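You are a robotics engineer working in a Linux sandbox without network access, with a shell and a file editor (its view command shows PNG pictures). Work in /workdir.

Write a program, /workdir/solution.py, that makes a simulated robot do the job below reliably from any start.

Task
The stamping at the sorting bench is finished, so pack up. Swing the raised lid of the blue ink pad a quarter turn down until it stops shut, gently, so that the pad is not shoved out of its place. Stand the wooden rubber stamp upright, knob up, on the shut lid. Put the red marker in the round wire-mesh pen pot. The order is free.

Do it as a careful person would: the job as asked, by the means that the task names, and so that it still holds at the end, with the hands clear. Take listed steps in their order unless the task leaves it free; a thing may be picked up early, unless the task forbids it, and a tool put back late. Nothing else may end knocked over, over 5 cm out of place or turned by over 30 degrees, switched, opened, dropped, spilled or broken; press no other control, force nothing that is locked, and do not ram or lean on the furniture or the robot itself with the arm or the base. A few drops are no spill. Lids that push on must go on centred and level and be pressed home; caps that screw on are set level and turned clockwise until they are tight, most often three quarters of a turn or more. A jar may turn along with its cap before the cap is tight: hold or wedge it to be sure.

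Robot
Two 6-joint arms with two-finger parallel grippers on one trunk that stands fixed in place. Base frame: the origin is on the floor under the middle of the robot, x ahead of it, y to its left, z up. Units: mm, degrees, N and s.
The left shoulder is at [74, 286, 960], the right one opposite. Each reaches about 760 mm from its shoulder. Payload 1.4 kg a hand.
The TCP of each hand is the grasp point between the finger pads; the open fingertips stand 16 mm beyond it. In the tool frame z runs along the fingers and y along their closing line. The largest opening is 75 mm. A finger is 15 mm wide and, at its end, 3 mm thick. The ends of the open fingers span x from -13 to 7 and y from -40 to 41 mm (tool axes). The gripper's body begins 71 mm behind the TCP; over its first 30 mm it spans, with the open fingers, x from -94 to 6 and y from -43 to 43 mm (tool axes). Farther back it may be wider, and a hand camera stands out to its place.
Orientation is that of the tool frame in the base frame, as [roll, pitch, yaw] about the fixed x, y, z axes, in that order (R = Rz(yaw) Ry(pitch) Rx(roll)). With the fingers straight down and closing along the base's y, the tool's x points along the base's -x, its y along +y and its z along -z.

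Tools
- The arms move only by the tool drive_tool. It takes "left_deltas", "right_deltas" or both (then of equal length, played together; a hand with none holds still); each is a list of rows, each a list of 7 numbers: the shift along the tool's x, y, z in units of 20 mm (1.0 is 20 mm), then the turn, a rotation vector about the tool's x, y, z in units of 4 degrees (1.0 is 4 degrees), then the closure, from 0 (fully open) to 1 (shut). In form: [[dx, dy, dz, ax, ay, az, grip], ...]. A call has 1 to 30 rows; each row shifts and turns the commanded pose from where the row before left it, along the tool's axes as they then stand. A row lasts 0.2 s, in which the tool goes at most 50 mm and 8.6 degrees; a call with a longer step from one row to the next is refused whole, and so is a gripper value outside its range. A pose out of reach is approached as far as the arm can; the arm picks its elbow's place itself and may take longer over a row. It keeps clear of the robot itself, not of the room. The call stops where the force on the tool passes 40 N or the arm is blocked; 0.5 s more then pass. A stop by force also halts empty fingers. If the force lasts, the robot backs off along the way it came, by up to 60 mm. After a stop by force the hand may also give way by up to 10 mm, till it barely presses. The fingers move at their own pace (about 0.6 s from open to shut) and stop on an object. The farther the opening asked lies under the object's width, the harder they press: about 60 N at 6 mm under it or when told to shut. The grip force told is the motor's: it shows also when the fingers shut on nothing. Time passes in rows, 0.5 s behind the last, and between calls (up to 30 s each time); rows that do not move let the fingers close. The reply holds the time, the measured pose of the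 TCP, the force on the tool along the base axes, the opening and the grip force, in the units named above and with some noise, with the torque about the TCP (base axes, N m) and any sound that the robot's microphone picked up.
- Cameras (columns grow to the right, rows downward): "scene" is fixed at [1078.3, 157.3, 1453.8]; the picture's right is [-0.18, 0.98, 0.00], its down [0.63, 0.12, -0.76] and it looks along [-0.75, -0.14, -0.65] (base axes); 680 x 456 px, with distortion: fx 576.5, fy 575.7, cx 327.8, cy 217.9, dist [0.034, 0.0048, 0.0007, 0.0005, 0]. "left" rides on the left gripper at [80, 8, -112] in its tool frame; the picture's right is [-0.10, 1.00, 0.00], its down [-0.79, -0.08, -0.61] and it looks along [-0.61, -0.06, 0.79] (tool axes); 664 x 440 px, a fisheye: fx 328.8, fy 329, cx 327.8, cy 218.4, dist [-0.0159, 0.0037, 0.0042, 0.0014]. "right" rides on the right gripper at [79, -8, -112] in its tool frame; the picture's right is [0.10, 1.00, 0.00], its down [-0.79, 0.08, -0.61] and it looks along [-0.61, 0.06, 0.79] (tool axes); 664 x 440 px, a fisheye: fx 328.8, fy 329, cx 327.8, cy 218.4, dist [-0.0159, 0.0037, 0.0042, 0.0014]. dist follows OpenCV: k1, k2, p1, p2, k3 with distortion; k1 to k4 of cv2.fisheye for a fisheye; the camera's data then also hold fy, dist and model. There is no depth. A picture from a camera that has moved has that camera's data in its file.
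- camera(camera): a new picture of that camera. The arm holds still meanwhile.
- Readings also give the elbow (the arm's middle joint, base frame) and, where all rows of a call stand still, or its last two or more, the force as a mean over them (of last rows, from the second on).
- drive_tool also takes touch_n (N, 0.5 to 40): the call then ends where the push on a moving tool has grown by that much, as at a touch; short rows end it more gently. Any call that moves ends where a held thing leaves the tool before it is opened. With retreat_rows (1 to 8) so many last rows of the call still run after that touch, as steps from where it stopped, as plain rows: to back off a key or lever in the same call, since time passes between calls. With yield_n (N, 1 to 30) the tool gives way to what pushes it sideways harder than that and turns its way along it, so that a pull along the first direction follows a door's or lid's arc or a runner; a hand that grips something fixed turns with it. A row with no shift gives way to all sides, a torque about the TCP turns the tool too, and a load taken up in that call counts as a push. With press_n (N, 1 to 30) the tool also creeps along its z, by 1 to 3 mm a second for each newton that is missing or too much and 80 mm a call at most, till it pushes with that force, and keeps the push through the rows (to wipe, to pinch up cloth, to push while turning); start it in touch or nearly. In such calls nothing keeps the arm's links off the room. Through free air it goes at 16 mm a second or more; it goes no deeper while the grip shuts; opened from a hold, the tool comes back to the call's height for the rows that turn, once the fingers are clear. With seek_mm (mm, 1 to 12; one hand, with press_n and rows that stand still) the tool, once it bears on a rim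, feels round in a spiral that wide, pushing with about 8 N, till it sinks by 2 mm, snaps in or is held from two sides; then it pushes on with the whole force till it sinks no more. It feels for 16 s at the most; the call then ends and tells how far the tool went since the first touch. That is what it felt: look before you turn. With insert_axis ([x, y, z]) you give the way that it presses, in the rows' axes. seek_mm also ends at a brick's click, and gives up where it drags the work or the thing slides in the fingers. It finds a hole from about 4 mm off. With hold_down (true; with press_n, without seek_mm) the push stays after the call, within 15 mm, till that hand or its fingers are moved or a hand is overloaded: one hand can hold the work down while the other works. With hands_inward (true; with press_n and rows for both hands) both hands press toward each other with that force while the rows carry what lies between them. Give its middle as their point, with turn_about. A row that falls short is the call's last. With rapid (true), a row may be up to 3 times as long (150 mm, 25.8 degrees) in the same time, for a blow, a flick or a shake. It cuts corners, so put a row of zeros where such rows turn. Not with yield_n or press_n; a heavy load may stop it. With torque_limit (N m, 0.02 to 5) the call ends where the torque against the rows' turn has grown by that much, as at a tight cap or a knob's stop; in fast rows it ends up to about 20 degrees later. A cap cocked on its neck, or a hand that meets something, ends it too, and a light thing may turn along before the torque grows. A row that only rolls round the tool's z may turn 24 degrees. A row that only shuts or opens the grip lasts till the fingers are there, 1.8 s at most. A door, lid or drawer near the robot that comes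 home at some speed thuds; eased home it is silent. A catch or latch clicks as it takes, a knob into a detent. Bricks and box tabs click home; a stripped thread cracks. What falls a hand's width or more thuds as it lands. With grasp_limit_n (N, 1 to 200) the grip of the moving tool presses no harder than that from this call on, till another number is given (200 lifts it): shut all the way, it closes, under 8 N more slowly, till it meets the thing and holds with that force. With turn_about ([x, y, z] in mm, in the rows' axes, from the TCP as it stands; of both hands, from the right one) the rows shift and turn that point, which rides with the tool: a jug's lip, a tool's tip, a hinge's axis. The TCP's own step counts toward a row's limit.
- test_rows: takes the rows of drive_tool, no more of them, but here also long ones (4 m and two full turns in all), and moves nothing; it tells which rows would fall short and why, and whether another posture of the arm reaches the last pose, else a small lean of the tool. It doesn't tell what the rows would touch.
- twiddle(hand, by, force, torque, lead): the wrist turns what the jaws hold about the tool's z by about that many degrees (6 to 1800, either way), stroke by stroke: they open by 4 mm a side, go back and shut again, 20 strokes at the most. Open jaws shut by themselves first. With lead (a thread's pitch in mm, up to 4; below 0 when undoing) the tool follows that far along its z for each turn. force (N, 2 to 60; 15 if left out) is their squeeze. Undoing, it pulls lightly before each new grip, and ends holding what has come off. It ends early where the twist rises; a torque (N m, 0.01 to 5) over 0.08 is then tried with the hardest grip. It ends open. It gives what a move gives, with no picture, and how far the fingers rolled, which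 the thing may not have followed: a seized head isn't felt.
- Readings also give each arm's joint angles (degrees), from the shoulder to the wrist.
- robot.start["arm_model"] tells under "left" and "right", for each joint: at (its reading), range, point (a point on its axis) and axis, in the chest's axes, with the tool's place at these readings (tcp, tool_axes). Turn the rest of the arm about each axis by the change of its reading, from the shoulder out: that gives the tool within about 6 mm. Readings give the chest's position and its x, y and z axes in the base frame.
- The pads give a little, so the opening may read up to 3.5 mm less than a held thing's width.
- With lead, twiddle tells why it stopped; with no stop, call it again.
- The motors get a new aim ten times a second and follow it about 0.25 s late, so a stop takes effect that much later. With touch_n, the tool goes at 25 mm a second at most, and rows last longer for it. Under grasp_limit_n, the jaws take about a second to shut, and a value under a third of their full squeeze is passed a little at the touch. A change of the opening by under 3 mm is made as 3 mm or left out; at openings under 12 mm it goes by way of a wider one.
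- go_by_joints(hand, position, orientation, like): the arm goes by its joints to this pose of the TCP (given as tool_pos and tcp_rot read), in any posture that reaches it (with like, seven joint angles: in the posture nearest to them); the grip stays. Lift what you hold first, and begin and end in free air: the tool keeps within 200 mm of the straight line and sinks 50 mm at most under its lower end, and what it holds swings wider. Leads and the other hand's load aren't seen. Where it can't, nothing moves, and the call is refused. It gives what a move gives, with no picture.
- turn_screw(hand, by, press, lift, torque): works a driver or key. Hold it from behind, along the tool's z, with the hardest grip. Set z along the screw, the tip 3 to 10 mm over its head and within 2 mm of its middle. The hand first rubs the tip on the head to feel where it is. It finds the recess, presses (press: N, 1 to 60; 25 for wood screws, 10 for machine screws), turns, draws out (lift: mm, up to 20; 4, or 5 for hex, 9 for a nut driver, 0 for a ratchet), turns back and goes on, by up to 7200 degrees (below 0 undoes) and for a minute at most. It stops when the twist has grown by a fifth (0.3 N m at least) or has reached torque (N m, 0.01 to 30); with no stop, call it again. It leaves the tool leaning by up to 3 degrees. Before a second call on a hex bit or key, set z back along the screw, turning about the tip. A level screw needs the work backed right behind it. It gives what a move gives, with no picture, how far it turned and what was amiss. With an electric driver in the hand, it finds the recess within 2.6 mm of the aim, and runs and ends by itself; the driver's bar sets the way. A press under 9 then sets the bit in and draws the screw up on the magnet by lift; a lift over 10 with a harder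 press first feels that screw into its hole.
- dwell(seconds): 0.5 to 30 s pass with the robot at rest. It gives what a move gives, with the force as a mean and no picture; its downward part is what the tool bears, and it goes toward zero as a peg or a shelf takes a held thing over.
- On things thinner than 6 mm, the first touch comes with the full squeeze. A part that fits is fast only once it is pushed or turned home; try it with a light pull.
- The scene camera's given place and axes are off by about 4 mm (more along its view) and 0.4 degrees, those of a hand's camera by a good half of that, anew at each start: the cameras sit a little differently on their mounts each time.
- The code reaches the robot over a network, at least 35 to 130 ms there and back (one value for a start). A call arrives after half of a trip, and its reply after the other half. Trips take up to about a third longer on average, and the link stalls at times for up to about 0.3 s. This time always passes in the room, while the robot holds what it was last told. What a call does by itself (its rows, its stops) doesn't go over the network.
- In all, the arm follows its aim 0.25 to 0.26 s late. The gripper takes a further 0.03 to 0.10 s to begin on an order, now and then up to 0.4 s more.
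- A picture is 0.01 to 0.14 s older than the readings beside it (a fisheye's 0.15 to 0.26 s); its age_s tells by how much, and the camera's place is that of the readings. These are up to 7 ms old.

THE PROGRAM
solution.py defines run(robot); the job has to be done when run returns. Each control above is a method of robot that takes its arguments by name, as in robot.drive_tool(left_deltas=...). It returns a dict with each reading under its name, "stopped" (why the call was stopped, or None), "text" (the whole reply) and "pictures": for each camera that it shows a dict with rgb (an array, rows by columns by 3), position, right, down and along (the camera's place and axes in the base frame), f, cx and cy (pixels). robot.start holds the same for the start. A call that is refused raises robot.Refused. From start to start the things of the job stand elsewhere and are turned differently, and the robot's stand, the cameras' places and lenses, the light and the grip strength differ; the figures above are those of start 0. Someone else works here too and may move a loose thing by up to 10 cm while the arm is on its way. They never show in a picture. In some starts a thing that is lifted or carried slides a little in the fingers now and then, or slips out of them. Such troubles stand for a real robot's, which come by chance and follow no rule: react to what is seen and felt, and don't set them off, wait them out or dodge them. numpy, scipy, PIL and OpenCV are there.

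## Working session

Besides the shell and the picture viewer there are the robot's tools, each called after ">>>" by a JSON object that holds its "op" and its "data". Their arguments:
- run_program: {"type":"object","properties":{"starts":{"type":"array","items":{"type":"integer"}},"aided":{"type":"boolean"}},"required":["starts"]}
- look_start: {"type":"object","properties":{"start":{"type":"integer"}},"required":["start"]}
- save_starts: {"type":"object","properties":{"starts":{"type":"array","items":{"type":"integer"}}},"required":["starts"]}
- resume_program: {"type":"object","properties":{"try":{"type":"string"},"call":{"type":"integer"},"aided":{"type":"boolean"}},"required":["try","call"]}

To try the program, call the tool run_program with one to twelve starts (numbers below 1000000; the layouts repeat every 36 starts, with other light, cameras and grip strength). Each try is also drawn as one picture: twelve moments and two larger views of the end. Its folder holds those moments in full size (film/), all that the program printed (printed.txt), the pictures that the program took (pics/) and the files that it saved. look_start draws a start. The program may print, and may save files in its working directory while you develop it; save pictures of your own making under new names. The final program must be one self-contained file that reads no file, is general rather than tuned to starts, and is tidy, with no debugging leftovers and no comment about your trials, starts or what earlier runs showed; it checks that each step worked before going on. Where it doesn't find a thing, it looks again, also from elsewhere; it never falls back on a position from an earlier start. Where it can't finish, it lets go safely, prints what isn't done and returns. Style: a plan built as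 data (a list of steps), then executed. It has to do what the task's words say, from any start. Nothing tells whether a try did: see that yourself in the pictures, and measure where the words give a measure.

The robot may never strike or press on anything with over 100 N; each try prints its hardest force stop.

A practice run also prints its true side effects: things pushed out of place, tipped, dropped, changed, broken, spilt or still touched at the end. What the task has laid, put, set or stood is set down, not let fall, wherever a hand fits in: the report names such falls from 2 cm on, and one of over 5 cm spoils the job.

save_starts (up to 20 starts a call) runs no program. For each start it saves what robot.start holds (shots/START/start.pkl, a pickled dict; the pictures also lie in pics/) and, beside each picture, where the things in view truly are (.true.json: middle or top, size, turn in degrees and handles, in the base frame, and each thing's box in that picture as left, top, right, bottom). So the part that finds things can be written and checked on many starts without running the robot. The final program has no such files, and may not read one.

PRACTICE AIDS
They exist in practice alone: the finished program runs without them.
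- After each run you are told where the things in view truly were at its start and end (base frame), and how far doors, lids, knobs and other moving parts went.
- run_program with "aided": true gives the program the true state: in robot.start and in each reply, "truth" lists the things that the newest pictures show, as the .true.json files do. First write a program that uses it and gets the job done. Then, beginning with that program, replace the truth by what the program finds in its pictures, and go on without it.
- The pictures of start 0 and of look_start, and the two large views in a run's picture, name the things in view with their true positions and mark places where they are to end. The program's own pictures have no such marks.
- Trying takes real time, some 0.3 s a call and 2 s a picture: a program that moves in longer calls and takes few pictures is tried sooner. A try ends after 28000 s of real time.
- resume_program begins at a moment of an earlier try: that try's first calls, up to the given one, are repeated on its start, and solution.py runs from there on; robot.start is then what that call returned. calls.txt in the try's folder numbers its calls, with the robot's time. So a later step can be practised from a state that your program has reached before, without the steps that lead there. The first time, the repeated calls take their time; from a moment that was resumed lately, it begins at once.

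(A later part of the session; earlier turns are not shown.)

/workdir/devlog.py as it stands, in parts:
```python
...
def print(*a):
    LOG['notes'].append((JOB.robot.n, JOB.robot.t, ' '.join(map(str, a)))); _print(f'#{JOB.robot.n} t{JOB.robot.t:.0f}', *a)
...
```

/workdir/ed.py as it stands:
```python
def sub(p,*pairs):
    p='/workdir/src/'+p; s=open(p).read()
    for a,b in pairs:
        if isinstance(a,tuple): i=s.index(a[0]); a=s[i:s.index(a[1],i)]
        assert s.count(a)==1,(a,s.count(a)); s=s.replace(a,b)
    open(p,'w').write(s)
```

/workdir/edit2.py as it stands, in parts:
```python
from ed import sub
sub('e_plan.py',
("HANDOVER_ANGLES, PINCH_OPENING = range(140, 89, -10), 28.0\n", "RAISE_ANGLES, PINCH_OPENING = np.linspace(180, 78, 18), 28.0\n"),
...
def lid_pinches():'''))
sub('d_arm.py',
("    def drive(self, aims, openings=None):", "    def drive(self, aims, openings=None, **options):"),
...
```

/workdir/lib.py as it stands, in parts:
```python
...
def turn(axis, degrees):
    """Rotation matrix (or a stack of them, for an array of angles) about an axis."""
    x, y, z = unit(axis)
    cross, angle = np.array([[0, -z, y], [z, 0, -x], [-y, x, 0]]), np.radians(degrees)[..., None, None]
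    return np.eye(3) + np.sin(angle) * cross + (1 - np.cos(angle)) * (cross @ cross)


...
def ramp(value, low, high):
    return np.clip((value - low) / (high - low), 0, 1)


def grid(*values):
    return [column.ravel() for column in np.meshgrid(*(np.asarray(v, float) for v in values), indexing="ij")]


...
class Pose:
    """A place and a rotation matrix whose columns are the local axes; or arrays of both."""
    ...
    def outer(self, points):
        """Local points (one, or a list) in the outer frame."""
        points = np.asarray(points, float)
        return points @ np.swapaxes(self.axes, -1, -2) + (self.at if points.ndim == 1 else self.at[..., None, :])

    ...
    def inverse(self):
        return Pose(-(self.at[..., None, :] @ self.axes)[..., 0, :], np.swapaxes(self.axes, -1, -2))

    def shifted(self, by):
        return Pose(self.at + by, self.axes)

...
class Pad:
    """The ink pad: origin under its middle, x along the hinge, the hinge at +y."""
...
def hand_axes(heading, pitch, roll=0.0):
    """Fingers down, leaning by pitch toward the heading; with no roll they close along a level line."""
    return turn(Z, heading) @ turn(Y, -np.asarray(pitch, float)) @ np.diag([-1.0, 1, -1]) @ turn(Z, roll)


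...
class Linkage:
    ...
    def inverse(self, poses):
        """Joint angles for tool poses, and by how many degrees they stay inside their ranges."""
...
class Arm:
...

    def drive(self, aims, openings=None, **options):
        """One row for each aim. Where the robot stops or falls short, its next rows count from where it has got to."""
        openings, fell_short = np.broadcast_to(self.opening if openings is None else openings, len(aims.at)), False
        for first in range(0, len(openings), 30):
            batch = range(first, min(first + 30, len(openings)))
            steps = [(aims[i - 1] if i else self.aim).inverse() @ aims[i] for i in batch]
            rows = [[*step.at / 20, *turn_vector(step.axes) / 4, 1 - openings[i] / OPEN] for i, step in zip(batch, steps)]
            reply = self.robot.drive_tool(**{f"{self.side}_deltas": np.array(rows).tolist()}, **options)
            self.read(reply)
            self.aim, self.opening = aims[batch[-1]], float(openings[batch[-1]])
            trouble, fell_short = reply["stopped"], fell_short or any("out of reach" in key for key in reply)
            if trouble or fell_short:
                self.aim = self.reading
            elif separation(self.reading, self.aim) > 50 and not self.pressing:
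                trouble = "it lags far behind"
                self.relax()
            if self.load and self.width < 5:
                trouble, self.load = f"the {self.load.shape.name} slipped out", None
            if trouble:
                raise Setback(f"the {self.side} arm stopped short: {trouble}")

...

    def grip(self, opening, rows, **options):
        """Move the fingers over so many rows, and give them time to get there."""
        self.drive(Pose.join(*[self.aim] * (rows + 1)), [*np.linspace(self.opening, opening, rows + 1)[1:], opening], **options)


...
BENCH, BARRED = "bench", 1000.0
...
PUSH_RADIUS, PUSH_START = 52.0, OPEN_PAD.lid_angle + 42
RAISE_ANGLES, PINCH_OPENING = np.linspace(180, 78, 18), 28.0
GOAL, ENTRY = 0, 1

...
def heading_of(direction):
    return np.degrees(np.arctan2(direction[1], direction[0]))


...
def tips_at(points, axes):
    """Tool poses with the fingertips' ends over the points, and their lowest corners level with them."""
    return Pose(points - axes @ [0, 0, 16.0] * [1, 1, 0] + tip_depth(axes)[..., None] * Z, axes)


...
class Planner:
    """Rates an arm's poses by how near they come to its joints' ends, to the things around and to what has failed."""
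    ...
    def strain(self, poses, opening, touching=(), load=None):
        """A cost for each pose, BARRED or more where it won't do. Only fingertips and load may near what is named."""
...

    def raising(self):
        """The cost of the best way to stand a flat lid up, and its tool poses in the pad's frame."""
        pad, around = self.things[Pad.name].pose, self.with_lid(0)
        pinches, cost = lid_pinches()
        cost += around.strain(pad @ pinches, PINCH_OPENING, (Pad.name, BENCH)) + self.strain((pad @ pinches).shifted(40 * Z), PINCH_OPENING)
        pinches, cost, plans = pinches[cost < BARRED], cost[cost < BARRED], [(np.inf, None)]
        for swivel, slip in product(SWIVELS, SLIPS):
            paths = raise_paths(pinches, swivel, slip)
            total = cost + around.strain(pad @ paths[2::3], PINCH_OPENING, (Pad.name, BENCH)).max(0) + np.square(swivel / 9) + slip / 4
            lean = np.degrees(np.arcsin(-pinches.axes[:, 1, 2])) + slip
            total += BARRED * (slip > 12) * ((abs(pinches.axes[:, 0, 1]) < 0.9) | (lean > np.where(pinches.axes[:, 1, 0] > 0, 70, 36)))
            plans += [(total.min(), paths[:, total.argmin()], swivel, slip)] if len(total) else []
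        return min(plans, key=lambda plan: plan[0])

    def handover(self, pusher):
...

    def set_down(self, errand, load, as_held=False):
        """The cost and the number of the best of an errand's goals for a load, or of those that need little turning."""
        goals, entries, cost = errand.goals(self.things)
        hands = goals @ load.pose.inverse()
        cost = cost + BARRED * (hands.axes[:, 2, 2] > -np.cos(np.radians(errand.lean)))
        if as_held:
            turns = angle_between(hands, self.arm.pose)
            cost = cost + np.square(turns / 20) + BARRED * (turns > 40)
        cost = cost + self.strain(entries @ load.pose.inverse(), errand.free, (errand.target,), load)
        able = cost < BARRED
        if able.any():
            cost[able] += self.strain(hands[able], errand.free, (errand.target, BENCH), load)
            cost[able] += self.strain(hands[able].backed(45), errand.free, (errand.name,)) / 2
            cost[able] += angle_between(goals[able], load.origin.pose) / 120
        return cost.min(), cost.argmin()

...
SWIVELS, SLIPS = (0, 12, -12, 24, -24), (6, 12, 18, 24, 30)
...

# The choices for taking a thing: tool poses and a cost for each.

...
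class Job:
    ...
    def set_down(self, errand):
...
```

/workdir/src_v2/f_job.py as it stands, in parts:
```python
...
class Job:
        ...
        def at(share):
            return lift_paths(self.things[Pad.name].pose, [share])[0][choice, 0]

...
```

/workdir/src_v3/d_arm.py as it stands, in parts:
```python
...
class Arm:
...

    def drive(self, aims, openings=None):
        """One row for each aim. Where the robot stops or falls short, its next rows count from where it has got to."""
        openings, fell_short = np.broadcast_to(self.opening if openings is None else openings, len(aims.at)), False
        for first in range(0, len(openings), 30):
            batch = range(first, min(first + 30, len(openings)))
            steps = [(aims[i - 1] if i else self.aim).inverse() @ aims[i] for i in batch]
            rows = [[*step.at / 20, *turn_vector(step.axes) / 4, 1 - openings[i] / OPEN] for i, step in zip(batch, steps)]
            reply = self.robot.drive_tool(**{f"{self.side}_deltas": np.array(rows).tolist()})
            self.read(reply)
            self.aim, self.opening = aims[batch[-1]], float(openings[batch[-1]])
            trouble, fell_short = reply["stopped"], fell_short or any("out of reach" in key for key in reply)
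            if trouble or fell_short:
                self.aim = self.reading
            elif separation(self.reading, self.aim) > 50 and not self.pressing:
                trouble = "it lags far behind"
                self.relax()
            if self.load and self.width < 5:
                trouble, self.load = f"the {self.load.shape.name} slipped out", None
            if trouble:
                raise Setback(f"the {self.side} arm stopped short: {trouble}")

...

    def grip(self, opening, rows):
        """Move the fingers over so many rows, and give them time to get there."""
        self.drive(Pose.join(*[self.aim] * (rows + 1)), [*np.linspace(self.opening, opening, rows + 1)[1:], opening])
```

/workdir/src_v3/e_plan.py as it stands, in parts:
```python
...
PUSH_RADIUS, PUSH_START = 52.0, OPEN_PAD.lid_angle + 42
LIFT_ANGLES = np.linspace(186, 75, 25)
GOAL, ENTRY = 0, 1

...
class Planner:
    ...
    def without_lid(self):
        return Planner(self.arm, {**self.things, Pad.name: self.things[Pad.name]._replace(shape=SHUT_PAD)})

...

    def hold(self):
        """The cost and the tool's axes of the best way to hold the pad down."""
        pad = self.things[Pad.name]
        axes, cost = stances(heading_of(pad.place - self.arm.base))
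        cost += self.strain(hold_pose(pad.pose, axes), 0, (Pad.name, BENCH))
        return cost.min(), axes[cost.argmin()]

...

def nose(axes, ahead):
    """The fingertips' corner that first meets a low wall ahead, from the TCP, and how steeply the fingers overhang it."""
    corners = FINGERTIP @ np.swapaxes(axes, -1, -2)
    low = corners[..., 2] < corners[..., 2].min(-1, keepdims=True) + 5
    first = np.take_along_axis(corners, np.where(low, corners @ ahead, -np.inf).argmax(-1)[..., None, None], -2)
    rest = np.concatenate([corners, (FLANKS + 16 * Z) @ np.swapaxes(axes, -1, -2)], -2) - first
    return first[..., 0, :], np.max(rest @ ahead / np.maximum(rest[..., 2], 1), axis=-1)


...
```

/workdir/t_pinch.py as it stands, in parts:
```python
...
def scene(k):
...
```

>>> {"op": "run_program", "data": {"starts": [0,4,6,11,14,20,2,19,24,21], "aided": true}}

```text
start 0: the program ran to its end; ended at 82 s after 55 calls; force stops 0; side effects: none; picture: runs/051_start0/film.png
truly, at the start (base frame, mm): ink pad lid middle [424.0, -157.0, 764.0], turned to 85.0 degrees (shut 0.0, open 180.0); rubber stamp middle [567.0, -231.0, 759.0], turned 124.0 degrees; ink pad middle [463.0, -162.0, 726.0], turned 83.0 degrees; red marker middle [565.0, 55.0, 727.0], turned -90.0 degrees; pen pot middle [427.0, 309.0, 769.0], turned -148.0 degrees
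truly, at the end (base frame, mm): ink pad lid middle [427.0, -141.0, 723.0], turned to 180.0 degrees (shut 0.0, open 180.0); rubber stamp middle [567.0, -231.0, 759.0], turned 124.0 degrees; ink pad middle [491.0, -177.0, 726.0], turned 61.0 degrees; red marker middle [565.0, 55.0, 727.0], turned -90.0 degrees; pen pot middle [427.0, 309.0, 769.0], turned -148.0 degrees
truly, parts that move: ink pad lid turns from 0 (shut) to 180 (open) degrees: 85 at the start, 85 to 180 on the way, 180 at the end
right wall [-53, 84, 8] z [-0.0, -0.6, -0.8] swivel -24 slip 30 h -6.0 
  pinch: lid180 pad[-4,0,0] yaw0 w2.3 g6 lag[4,-9,5]
  150: lid156 pad[-7,11,0] yaw-8 w2.3 g6 lag[0,1,0]
  120: lid127 pad[-6,6,-1] yaw-17 w2.5 g6 lag[1,-1,4]
  102: lid124 pad[-8,0,-1] yaw-21 w2.5 g5 lag[3,3,8]
  90: lid125 pad[-12,-10,-1] yaw-21 w2.5 g5 lag[4,3,7]
  78: lid126 pad[-15,-20,-1] yaw-21 w2.5 g5 lag[4,3,8]
  open: lid180 pad[-15,-19,-1] yaw-21 w13.1 g0 lag[2,0,2]
  back: lid180 pad[-15,-19,-1] yaw-21 w13.1 g0 lag[3,-1,4]
1 # 9 lid 180.0 pad [-11. -31.] -22.0

start 4: the program ran to its end; ended at 76 s after 47 calls; force stops 0; side effects: none; picture: runs/051_start4/film.png
truly, at the start (base frame, mm): ink pad lid middle [414.0, -189.0, 764.0], turned to 85.0 degrees (shut 0.0, open 180.0); rubber stamp middle [333.0, -266.0, 759.0], turned 80.0 degrees; ink pad middle [433.0, -155.0, 726.0], turned 150.0 degrees; red marker middle [465.0, 55.0, 727.0], turned -90.0 degrees; pen pot middle [484.0, 246.0, 769.0], turned -96.0 degrees; marker cap middle [531.0, 55.0, 727.0], turned -90.0 degrees
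truly, at the end (base frame, mm): ink pad lid middle [387.0, -216.0, 723.0], turned to 180.0 degrees (shut 0.0, open 180.0); rubber stamp middle [333.0, -266.0, 759.0], turned 80.0 degrees; ink pad middle [427.0, -155.0, 726.0], turned 146.0 degrees; red marker middle [465.0, 55.0, 727.0], turned -90.0 degrees; pen pot middle [484.0, 246.0, 769.0], turned -96.0 degrees
truly, parts that move: ink pad lid turns from 0 (shut) to 180 (open) degrees: 85 at the start, 85 to 180 on the way, 180 at the end
right wall [53, 84, 7] z [-0.0, -0.4, -0.9] swivel 24 slip 30 h 4.8 
  pinch: lid180 pad[5,1,-1] yaw-3 w0.0 g33 lag[-5,-2,4]
  150: lid180 pad[6,1,-1] yaw-4 w0.0 g34 lag[1,0,1]
  120: lid180 pad[6,1,-1] yaw-4 w0.0 g33 lag[1,-1,2]
  102: lid180 pad[6,1,-1] yaw-4 w0.0 g34 lag[0,-1,2]
  90: lid180 pad[6,1,-1] yaw-4 w0.0 g34 lag[-1,0,3]
  78: lid180 pad[6,1,-1] yaw-4 w0.0 g34 lag[-2,-1,3]
  open: lid180 pad[6,1,-1] yaw-4 w11.7 g0 lag[-3,0,4]
  back: lid180 pad[6,1,-1] yaw-4 w11.7 g0 lag[-2,-1,3]
1 # 8 lid 180.0 pad [6. 2.] -4.0

start 6: the program ran to its end; ended at 80 s after 48 calls; force stops 0; side effects: none; picture: runs/051_start6/film.png
truly, at the start (base frame, mm): ink pad lid middle [494.0, -106.0, 764.0], turned to 85.0 degrees (shut 0.0, open 180.0); rubber stamp middle [410.0, -252.0, 759.0], turned 90.0 degrees; ink pad middle [462.0, -84.0, 726.0], turned -125.0 degrees; red marker middle [465.0, 55.0, 727.0], turned -90.0 degrees; pen pot middle [459.0, 165.0, 769.0], turned -129.0 degrees; marker cap middle [531.0, 55.0, 727.0], turned -90.0 degrees
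truly, at the end (base frame, mm): ink pad lid middle [502.0, -119.0, 723.0], turned to 180.0 degrees (shut 0.0, open 180.0); rubber stamp middle [410.0, -252.0, 759.0], turned 90.0 degrees; ink pad middle [446.0, -74.0, 726.0], turned -129.0 degrees; red marker middle [465.0, 55.0, 727.0], turned -90.0 degrees; pen pot middle [459.0, 165.0, 769.0], turned -129.0 degrees
truly, parts that move: ink pad lid turns from 0 (shut) to 180 (open) degrees: 85 at the start, 85 to 180 on the way, 180 at the end
right wall [53, 84, 5] z [-0.0, -0.1, -1.0] swivel 0 slip 30 h 5.3 
  pinch: lid180 pad[3,-3,0] yaw0 w2.6 g5 lag[-2,1,4]
  150: lid157 pad[9,-7,0] yaw0 w2.6 g5 lag[2,-1,-5]
  120: lid131 pad[9,-7,-1] yaw0 w2.6 g4 lag[1,2,-2]
  102: lid120 pad[3,-8,-1] yaw-2 w2.6 g5 lag[-3,4,6]
  90: lid119 pad[2,-15,-1] yaw-3 w2.7 g5 lag[-4,5,5]
  78: lid119 pad[0,-22,-1] yaw-4 w2.7 g5 lag[-4,7,6]
  open: lid180 pad[1,-20,-1] yaw-4 w11.6 g0 lag[3,4,0]
  back: lid180 pad[1,-20,-1] yaw-4 w11.6 g0 lag[4,-1,-7]
1 # 9 lid 180.0 pad [  1. -20.] -4.0

start 11: the program ran to its end; ended at 114 s after 60 calls; force stops 0; side effects: none; picture: runs/051_start11/film.png
truly, at the start (base frame, mm): ink pad lid middle [472.0, -87.0, 764.0], turned to 85.0 degrees (shut 0.0, open 180.0); rubber stamp middle [451.0, -308.0, 759.0], turned 70.0 degrees; ink pad middle [494.0, -119.0, 726.0], turned 34.0 degrees; red marker middle [565.0, 55.0, 727.0], turned -90.0 degrees; pen pot middle [415.0, 285.0, 769.0], turned -61.0 degrees
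truly, at the end (base frame, mm): ink pad lid middle [518.0, 5.0, 765.0], turned to 79.4 degrees (shut 0.0, open 180.0); rubber stamp middle [450.0, -309.0, 759.0], turned 71.0 degrees; ink pad middle [539.0, -24.0, 726.0], turned 37.0 degrees; red marker middle [566.0, 141.0, 727.0], turned 89.0 degrees; pen pot middle [415.0, 285.0, 769.0], turned -61.0 degrees
truly, parts that move: ink pad lid turns from 0 (shut) to 180 (open) degrees: 85 at the start, 79.4 to 180 on the way, 79.4 at the end
right wall [-34, 106, 8] z [0.6, 0.0, -0.8] swivel -12 slip 12 h -1.5 
  pinch: lid180 pad[2,-2,0] yaw2 w2.3 g6 lag[8,-1,4]
  150: lid148 pad[-7,0,-1] yaw-2 w2.3 g5 lag[-1,0,3]
  120: lid121 pad[-5,2,-1] yaw-7 w2.3 g5 lag[-1,1,4]
  102: lid108 pad[-2,-1,-1] yaw-9 w2.7 g5 lag[2,0,9]
  90: lid92 pad[2,-1,-1] yaw-11 w2.3 g5 lag[0,0,5]
  78: lid81 pad[3,-2,-1] yaw-11 w2.7 g5 lag[3,0,6]
  open: lid79 pad[3,-2,-1] yaw-11 w12.5 g0 lag[1,-1,4]
  back: lid79 pad[3,-2,-1] yaw-11 w12.5 g0 lag[2,0,4]
1 # 16 lid 79.4 pad [ 7. -3.] -12.0

start 14: the program ran to its end; ended at 97 s after 54 calls; force stops 0; side effects: none; picture: runs/051_start14/film.png
truly, at the start (base frame, mm): ink pad lid middle [537.0, -284.0, 764.0], turned to 85.0 degrees (shut 0.0, open 180.0); rubber stamp middle [377.0, -172.0, 759.0], turned 3.0 degrees; ink pad middle [538.0, -245.0, 726.0], turned 179.0 degrees; red marker middle [515.0, 55.0, 727.0], turned -90.0 degrees; pen pot middle [356.0, 122.0, 769.0], turned -130.0 degrees
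truly, at the end (base frame, mm): ink pad lid middle [547.0, -298.0, 723.0], turned to 180.0 degrees (shut 0.0, open 180.0); rubber stamp middle [377.0, -172.0, 759.0], turned 3.0 degrees; ink pad middle [552.0, -225.0, 726.0], turned 176.0 degrees; red marker middle [515.0, 55.0, 727.0], turned -90.0 degrees; pen pot middle [356.0, 122.0, 769.0], turned -130.0 degrees
truly, parts that move: ink pad lid turns from 0 (shut) to 180 (open) degrees: 85 at the start, 85 to 180 on the way, 180 at the end; large catalogue cover turns from 0 (shut) to 178 (open) degrees: -0 at the start, -0 to -0 on the way, -0 at the end
right wall [53, 84, 7] z [-0.0, -0.5, -0.9] swivel 0 slip 24 h -0.4 
  pinch: lid180 pad[-1,-1,0] yaw0 w6.9 g1 lag[-2,0,4]
  150: lid156 pad[1,-1,1] yaw0 w2.0 g22 lag[5,1,-6]
  120: lid131 pad[-6,-3,3] yaw-2 w2.0 g23 lag[1,1,1]
  102: lid108 pad[-10,-5,0] yaw-3 w2.0 g23 lag[-1,2,4]
  90: lid108 pad[-11,-13,0] yaw-3 w2.0 g22 lag[-2,2,4]
  78: lid108 pad[-11,-23,-1] yaw-3 w2.0 g23 lag[-2,1,4]
  open: lid180 pad[-12,-22,-1] yaw-3 w12.7 g0 lag[-2,1,4]
  back: lid180 pad[-12,-22,-1] yaw-3 w12.7 g0 lag[-2,1,4]
1 # 9 lid 180.0 pad [-14. -21.] -3.0

start 20: the program ran to its end; ended at 79 s after 50 calls; force stops 0; side effects: none; picture: runs/051_start20/film.png
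truly, at the start (base frame, mm): ink pad lid middle [297.0, -400.0, 764.0], turned to 85.0 degrees (shut 0.0, open 180.0); rubber stamp middle [166.0, -522.0, 759.0], turned 46.0 degrees; ink pad middle [277.0, -433.0, 726.0], turned -32.0 degrees; red marker middle [403.0, -325.0, 727.0], turned -135.0 degrees; pen pot middle [453.0, -42.0, 769.0], turned -102.0 degrees; marker cap middle [450.0, -372.0, 727.0], turned -135.0 degrees; oblong clear tub middle [523.0, -536.0, 754.0], turned -137.0 degrees
truly, at the end (base frame, mm): ink pad lid middle [328.0, -382.0, 723.0], turned to 180.0 degrees (shut 0.0, open 180.0); rubber stamp middle [166.0, -522.0, 759.0], turned 46.0 degrees; ink pad middle [276.0, -433.0, 726.0], turned -45.0 degrees; red marker middle [403.0, -325.0, 727.0], turned -135.0 degrees; pen pot middle [453.0, -42.0, 769.0], turned -102.0 degrees; oblong transfer offcut middle [335.0, -727.0, 725.0], its own corners [[342.0, -698.0, 724.0], [307.0, -736.0, 724.0], [327.0, -755.0, 724.0], [363.0, -717.0, 724.0]], 100% lying open; marker cap middle [450.0, -372.0, 727.0], turned -135.0 degrees; cut-out transfer middle [363.0, -731.0, 725.0], its own corners [[361.0, -695.0, 724.0], [327.0, -730.0, 726.0], [376.0, -753.0, 724.0], [385.0, -744.0, 724.0]], 100% lying open; oblong clear tub middle [523.0, -536.0, 754.0], turned -137.0 degrees; pointed transfer offcut middle [337.0, -776.0, 724.0], its own corners [[333.0, -758.0, 724.0], [333.0, -758.0, 724.0], [335.0, -792.0, 724.0], [352.0, -779.0, 724.0]], 100% lying open
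truly, parts that move: ink pad lid turns from 0 (shut) to 180 (open) degrees: 85 at the start, 85 to 180 on the way, 180 at the end
right wall [53, 84, 8] z [-0.0, -0.5, -0.9] swivel -12 slip 12 h 1.2 
  pinch: lid180 pad[1,-1,0] yaw-1 w2.6 g6 lag[0,-5,5]
  150: lid155 pad[-3,6,0] yaw-5 w2.9 g6 lag[0,0,-4]
  120: lid122 pad[-4,7,0] yaw-10 w2.6 g5 lag[0,-1,-3]
  102: lid104 pad[0,5,-1] yaw-11 w2.6 g4 lag[2,-1,2]
  90: lid92 pad[0,5,-1] yaw-13 w2.6 g5 lag[0,1,2]
  78: lid92 pad[0,-2,-1] yaw-13 w2.6 g5 lag[1,2,4]
  open: lid180 pad[0,-1,-1] yaw-13 w12.2 g0 lag[1,0,2]
  back: lid180 pad[0,-1,-1] yaw-13 w12.2 g0 lag[1,0,2]
1 # 9 lid 180.0 pad [-1. -1.] -13.0

start 2: the program ran to its end; ended at 94 s after 52 calls; force stops 0; side effects: none; picture: runs/051_start2/film.png
truly, at the start (base frame, mm): ink pad lid middle [618.0, -80.0, 764.0], turned to 85.0 degrees (shut 0.0, open 180.0); rubber stamp middle [430.0, -339.0, 759.0], turned -74.0 degrees; ink pad middle [601.0, -45.0, 726.0], turned -154.0 degrees; red marker middle [565.0, 55.0, 727.0], turned -90.0 degrees; pen pot middle [436.0, 207.0, 769.0], turned -167.0 degrees
truly, at the end (base frame, mm): ink pad lid middle [613.0, -77.0, 765.0], turned to 80.4 degrees (shut 0.0, open 180.0); rubber stamp middle [430.0, -339.0, 759.0], turned -74.0 degrees; ink pad middle [598.0, -44.0, 726.0], turned -155.0 degrees; red marker middle [565.0, 55.0, 727.0], turned -90.0 degrees; pen pot middle [436.0, 207.0, 769.0], turned -167.0 degrees
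truly, parts that move: ink pad lid turns from 0 (shut) to 180 (open) degrees: 85 at the start, 80.4 to 180 on the way, 80.4 at the end
right wall [34, 106, 8] z [-0.6, 0.0, -0.8] swivel 0 slip 12 h 3.6 
  pinch: lid180 pad[-3,-4,0] yaw-1 w2.4 g6 lag[-8,-1,4]
  150: lid153 pad[9,-3,-1] yaw-1 w2.4 g6 lag[2,1,-7]
  120: lid120 pad[7,0,1] yaw-1 w2.4 g6 lag[0,0,1]
  102: lid103 pad[6,-1,-1] yaw-1 w2.2 g4 lag[0,2,4]
  90: lid90 pad[5,-1,-1] yaw0 w2.2 g4 lag[-1,2,6]
  78: lid81 pad[4,-4,-1] yaw-1 w2.6 g6 lag[-3,2,8]
  open: lid80 pad[3,-3,-1] yaw-1 w12.0 g0 lag[-1,2,4]
  back: lid80 pad[3,-3,-1] yaw-1 w12.0 g0 lag[0,4,-9]
1 # 11 lid 80.4 pad [ 2. -3.] -1.0

start 19: the program ran to its end; ended at 87 s after 48 calls; force stops 0; side effects: none; picture: runs/051_start19/film.png
truly, at the start (base frame, mm): ink pad lid middle [500.0, -94.0, 764.0], turned to 85.0 degrees (shut 0.0, open 180.0); rubber stamp middle [351.0, -317.0, 759.0], turned 153.0 degrees; ink pad middle [500.0, -133.0, 726.0], turned 0.0 degrees; red marker middle [515.0, 55.0, 727.0], turned -90.0 degrees; pen pot middle [347.0, 146.0, 769.0], turned 17.0 degrees; marker cap middle [581.0, 55.0, 727.0], turned -90.0 degrees
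truly, at the end (base frame, mm): ink pad lid middle [498.0, -102.0, 765.0], turned to 83.1 degrees (shut 0.0, open 180.0); rubber stamp middle [351.0, -317.0, 759.0], turned 153.0 degrees; ink pad middle [498.0, -140.0, 726.0], turned 0.0 degrees; red marker middle [515.0, 55.0, 727.0], turned -90.0 degrees; pen pot middle [347.0, 146.0, 769.0], turned 17.0 degrees
truly, parts that move: ink pad lid turns from 0 (shut) to 180 (open) degrees: 85 at the start, 83.1 to 180 on the way, 83.1 at the end
right wall [34, 106, 6] z [0.3, 0.0, -0.9] swivel 0 slip 12 h 2.8 
  pinch: lid180 pad[0,-2,0] yaw1 w2.3 g5 lag[5,2,6]
  150: lid154 pad[-7,-5,0] yaw1 w2.5 g5 lag[-4,1,-7]
  120: lid126 pad[0,-6,2] yaw1 w2.5 g5 lag[2,0,3]
  102: lid106 pad[0,-7,-1] yaw1 w2.5 g4 lag[3,1,5]
  90: lid94 pad[-2,-7,-1] yaw2 w2.3 g4 lag[3,1,5]
  78: lid84 pad[-3,-9,-1] yaw1 w2.7 g6 lag[3,0,7]
  open: lid83 pad[-3,-9,-1] yaw1 w12.2 g0 lag[2,0,6]
  back: lid83 pad[-3,-9,-1] yaw1 w12.2 g0 lag[-1,1,-6]
1 # 9 lid 83.1 pad [-2. -8.] 0.0

start 24: the program ran to its end; ended at 105 s after 59 calls; force stops 0; side effects: ink pad was pushed out of place; picture: runs/051_start24/film.png
truly, at the start (base frame, mm): ink pad lid middle [565.0, -71.0, 764.0], turned to 85.0 degrees (shut 0.0, open 180.0); rubber stamp middle [440.0, -207.0, 759.0], turned -170.0 degrees; ink pad middle [562.0, -110.0, 726.0], turned -5.0 degrees; red marker middle [615.0, 55.0, 727.0], turned -90.0 degrees; pen pot middle [470.0, 274.0, 769.0], turned -116.0 degrees
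truly, at the end (base frame, mm): ink pad lid middle [641.0, -43.0, 765.0], turned to 82.4 degrees (shut 0.0, open 180.0); rubber stamp middle [440.0, -207.0, 759.0], turned -170.0 degrees; ink pad middle [657.0, -77.0, 726.0], turned 25.0 degrees; red marker middle [615.0, 55.0, 727.0], turned -90.0 degrees; pen pot middle [470.0, 274.0, 769.0], turned -116.0 degrees
truly, parts that move: ink pad lid turns from 0 (shut) to 180 (open) degrees: 85 at the start, 81 to 180 on the way, 82.4 at the end
right wall [-34, 106, 8] z [0.6, 0.0, -0.8] swivel 12 slip 12 h 4.6 
  pinch: lid180 pad[7,-2,0] yaw4 w2.5 g6 lag[7,2,4]
  150: lid156 pad[-3,-3,-1] yaw8 w2.5 g6 lag[-2,2,-8]
  120: lid121 pad[1,3,0] yaw13 w2.5 g6 lag[0,1,3]
  102: lid104 pad[1,2,-1] yaw15 w2.3 g4 lag[1,3,7]
  90: lid91 pad[2,1,-1] yaw15 w2.3 g4 lag[2,2,7]
  78: lid81 pad[3,0,-1] yaw15 w2.7 g6 lag[2,2,8]
  open: lid82 pad[4,-2,-1] yaw16 w11.6 g0 lag[2,3,9]
  back: lid82 pad[4,-2,-1] yaw16 w11.6 g0 lag[0,3,-8]
1 # 14 lid 82.4 pad [ 5. -2.] 15.0

start 21: the program ran to its end; ended at 91 s after 56 calls; force stops 0; side effects: none; picture: runs/051_start21/film.png
truly, at the start (base frame, mm): ink pad lid middle [560.0, -74.0, 764.0], turned to 85.0 degrees (shut 0.0, open 180.0); rubber stamp middle [536.0, -239.0, 759.0], turned -96.0 degrees; ink pad middle [584.0, -43.0, 726.0], turned 142.0 degrees; red marker middle [565.0, 55.0, 727.0], turned -90.0 degrees; pen pot middle [476.0, 330.0, 769.0], turned -85.0 degrees; marker cap middle [631.0, 55.0, 727.0], turned -90.0 degrees
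truly, at the end (base frame, mm): ink pad lid middle [539.0, -98.0, 723.0], turned to 180.0 degrees (shut 0.0, open 180.0); rubber stamp middle [536.0, -239.0, 759.0], turned -96.0 degrees; ink pad middle [588.0, -44.0, 726.0], turned 137.0 degrees; red marker middle [565.0, 55.0, 727.0], turned -90.0 degrees; pen pot middle [476.0, 330.0, 769.0], turned -85.0 degrees
truly, parts that move: ink pad lid turns from 0 (shut) to 180 (open) degrees: 85 at the start, 82.4 to 180 on the way, 180 at the end
left wall [34, 106, 8] z [-0.6, 0.0, -0.8] swivel 0 slip 12 h 0.9 
  pinch: lid180 pad[-5,3,0] yaw-3 w2.7 g5 lag[-7,0,4]
  150: lid156 pad[4,2,-1] yaw-3 w2.3 g5 lag[3,1,-7]
  120: lid120 pad[1,6,-1] yaw-4 w2.3 g5 lag[-1,1,3]
  102: lid106 pad[1,6,-1] yaw-5 w2.3 g5 lag[-1,3,8]
  90: lid94 pad[1,6,-1] yaw-4 w2.3 g4 lag[-3,1,9]
  78: lid82 pad[1,6,-1] yaw-4 w2.7 g5 lag[-4,1,11]
  open: lid180 pad[-2,-2,-1] yaw-6 w11.8 g0 lag[-1,2,4]
  back: lid180 pad[-2,-2,-1] yaw-6 w11.8 g0 lag[1,3,-9]
1 # 9 lid 180.0 pad [-3. -2.] -5.0
```

```bash
cd /workdir && export OMP_NUM_THREADS=1 OPENBLAS_NUM_THREADS=1 && rm -rf src && cp -r src_v3 src && cat > edit3.py <<'E'
from ed import sub
sub('e_plan.py',
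("LIFT_ANGLES = np.linspace(186, 75, 25)\n", "RAISE_ANGLES, PINCH_OPENING = np.linspace(180, 78, 18), 28.0\n"),
(("    def hold(self):", "    def set_down(self, errand, load, as_held=False):"), '''    def raising(self):
        """The cost of the best way to stand a flat lid up, and its tool poses in the pad's frame."""
        pad, around, touching = self.things[Pad.name].pose, self.without_lid(), (Pad.name, BENCH)
        pinches, askew, cost = lid_pinches()
        firsts = pad @ Pose(tips_at(pinches.outer(16 * Z), turn(X, askew) @ pinches.axes).at, turn(X, askew) @ pinches.axes)
        cost += around.strain(firsts, PINCH_OPENING, touching) + self.strain(firsts.shifted(40 * Z), PINCH_OPENING)
        able, plans = cost < BARRED, [(np.inf, None)]
        for swivel, pivot in product(SWIVELS, PIVOTS) if able.any() else ():
            paths = raise_paths(pinches[able], askew[able], swivel, pivot)
            total = cost[able] + around.strain(pad @ paths[2::3], 0, touching).max(0) + np.square(swivel / 9) + np.square(pivot / 12)
            plans.append((total.min(), paths[:, total.argmin()], swivel, pivot, askew[able][total.argmin()]))
        return min(plans, key=lambda plan: plan[0])

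'''),
(("def nose(axes, ahead):", "# The choices for taking a thing"), '''SWIVELS, PIVOTS, ASKEW = (0, 12, -12, 24, -24), (6, 12, 18, 24, 30), (-20, -10, 0, 10, 20)
def lid_pinches():
    """Tool poses in a flat pad's frame with the fingertips astride the lid's low far wall, how far askew each starts, and a cost."""
    x, flip, pitch, askew = grid([-34, 0, 34], [0, 180], range(-35, 51, 5), ASKEW)
    return tips_at(np.outer(x, X) + [0, 106, 4], hand_axes(flip, pitch)), askew, np.square(pitch / 35) + np.square(askew / 12) + abs(x) / 50


def raise_paths(pinches, askew, swivel, pivot):
    """Tool poses that carry those pinches round the hinge while the pad swivels. For the last degrees the wall pivots in them."""
    turned, hinge = 180 - RAISE_ANGLES[:, None], Pose([0, Pad.HALF_WIDTH, Pad.HINGE_Z])
    held = np.minimum(turned, turned[-1] - pivot)
    pads = turn(Z, swivel * held / held[-1])
    lids = Pose(np.zeros(3), pads) @ hinge @ Pose(np.zeros(3), turn(X, turned)) @ hinge.inverse()
    axes = pads @ turn(X, held + askew * ramp(turned, 36, 0)) @ pinches.axes
    return Pose((lids @ pinches).outer(16 * Z) - 16 * axes[..., 2], axes)


'''))
sub('d_arm.py',
("    def drive(self, aims, openings=None):", "    def drive(self, aims, openings=None, **options):"),
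('''np.array(rows).tolist()})''', '''np.array(rows).tolist()}, **options)'''),
("    def grip(self, opening, rows):", "    def grip(self, opening, rows, **options):"),
("[1:], opening])", "[1:], opening], **options)"))
E
python edit3.py; ./build.sh; cat > t_pinch5.py <<'E'
from t_pinch import *
import lib
SETS=[((12,),(0,),(0,12,-12,24,-24)),((12,),(-20,0,20),(0,12,-12,24,-24)),((24,),(-20,0,20),(0,12,-12,24,-24)),((36,),(-20,0,20),(0,12,-12,24,-24)),((48,),(-20,0,20),(0,12,-12,24,-24)),((36,),(-30,-15,0,15,30),(0,12,-12,24,-24)),((36,),(-20,0,20),(0,))]
def two(k):
    s=scene(k)
    if not s: return
    W,A=s; p=W[Pad.name].pose; r=[]
    for lib.PIVOTS,lib.ASKEW,lib.SWIVELS in SETS:
        r.append(min(Planner(a,W).raising()[0] for a in A))
    return r,f'{k} {p.at[:2].round()} {heading_of(p.axes[:,1]):.0f} {np.minimum(r,999).round().astype(int).tolist()}'
if __name__=='__main__':
    R=[]
    with mp.Pool(2) as p:
        for s in p.imap(two,eval(sys.argv[1])):
            if s:
                R.append(s[0])
                if s[0][2]>900: print(s[1],flush=True)
    R=np.array(R); print(len(R),(R<900).mean(0).round(2))
E
time python t_pinch5.py "range(108)"
```

```text
0 [ 533. -110.] 158 [999, 999, 999, 17, 20, 17, 999]
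5 [584. -42.] -164 [999, 999, 999, 22, 26, 22, 999]
26 [440.  -5.] -89 [999, 999, 999, 16, 19, 16, 16]
29 [ 555. -250.] -152 [999, 999, 999, 999, 999, 999, 999]
36 [ 540. -112.] 168 [999, 999, 999, 22, 26, 22, 999]
41 [599. -36.] -158 [999, 999, 999, 22, 26, 22, 999]
53 [ 546. -172.] -168 [999, 999, 999, 999, 999, 999, 999]
65 [ 555. -251.] -157 [999, 999, 999, 999, 999, 999, 999]
70 [373.  29.] -101 [999, 999, 999, 12, 16, 12, 12]
72 [ 512. -137.] 165 [999, 999, 999, 22, 23, 22, 999]
77 [595. -37.] -164 [999, 999, 999, 25, 27, 25, 999]
93 [0.59 0.65 0.88 0.97 0.97 0.97 0.84]
real	0m28.365s
user	0m54.158s
sys	0m0.779s
```

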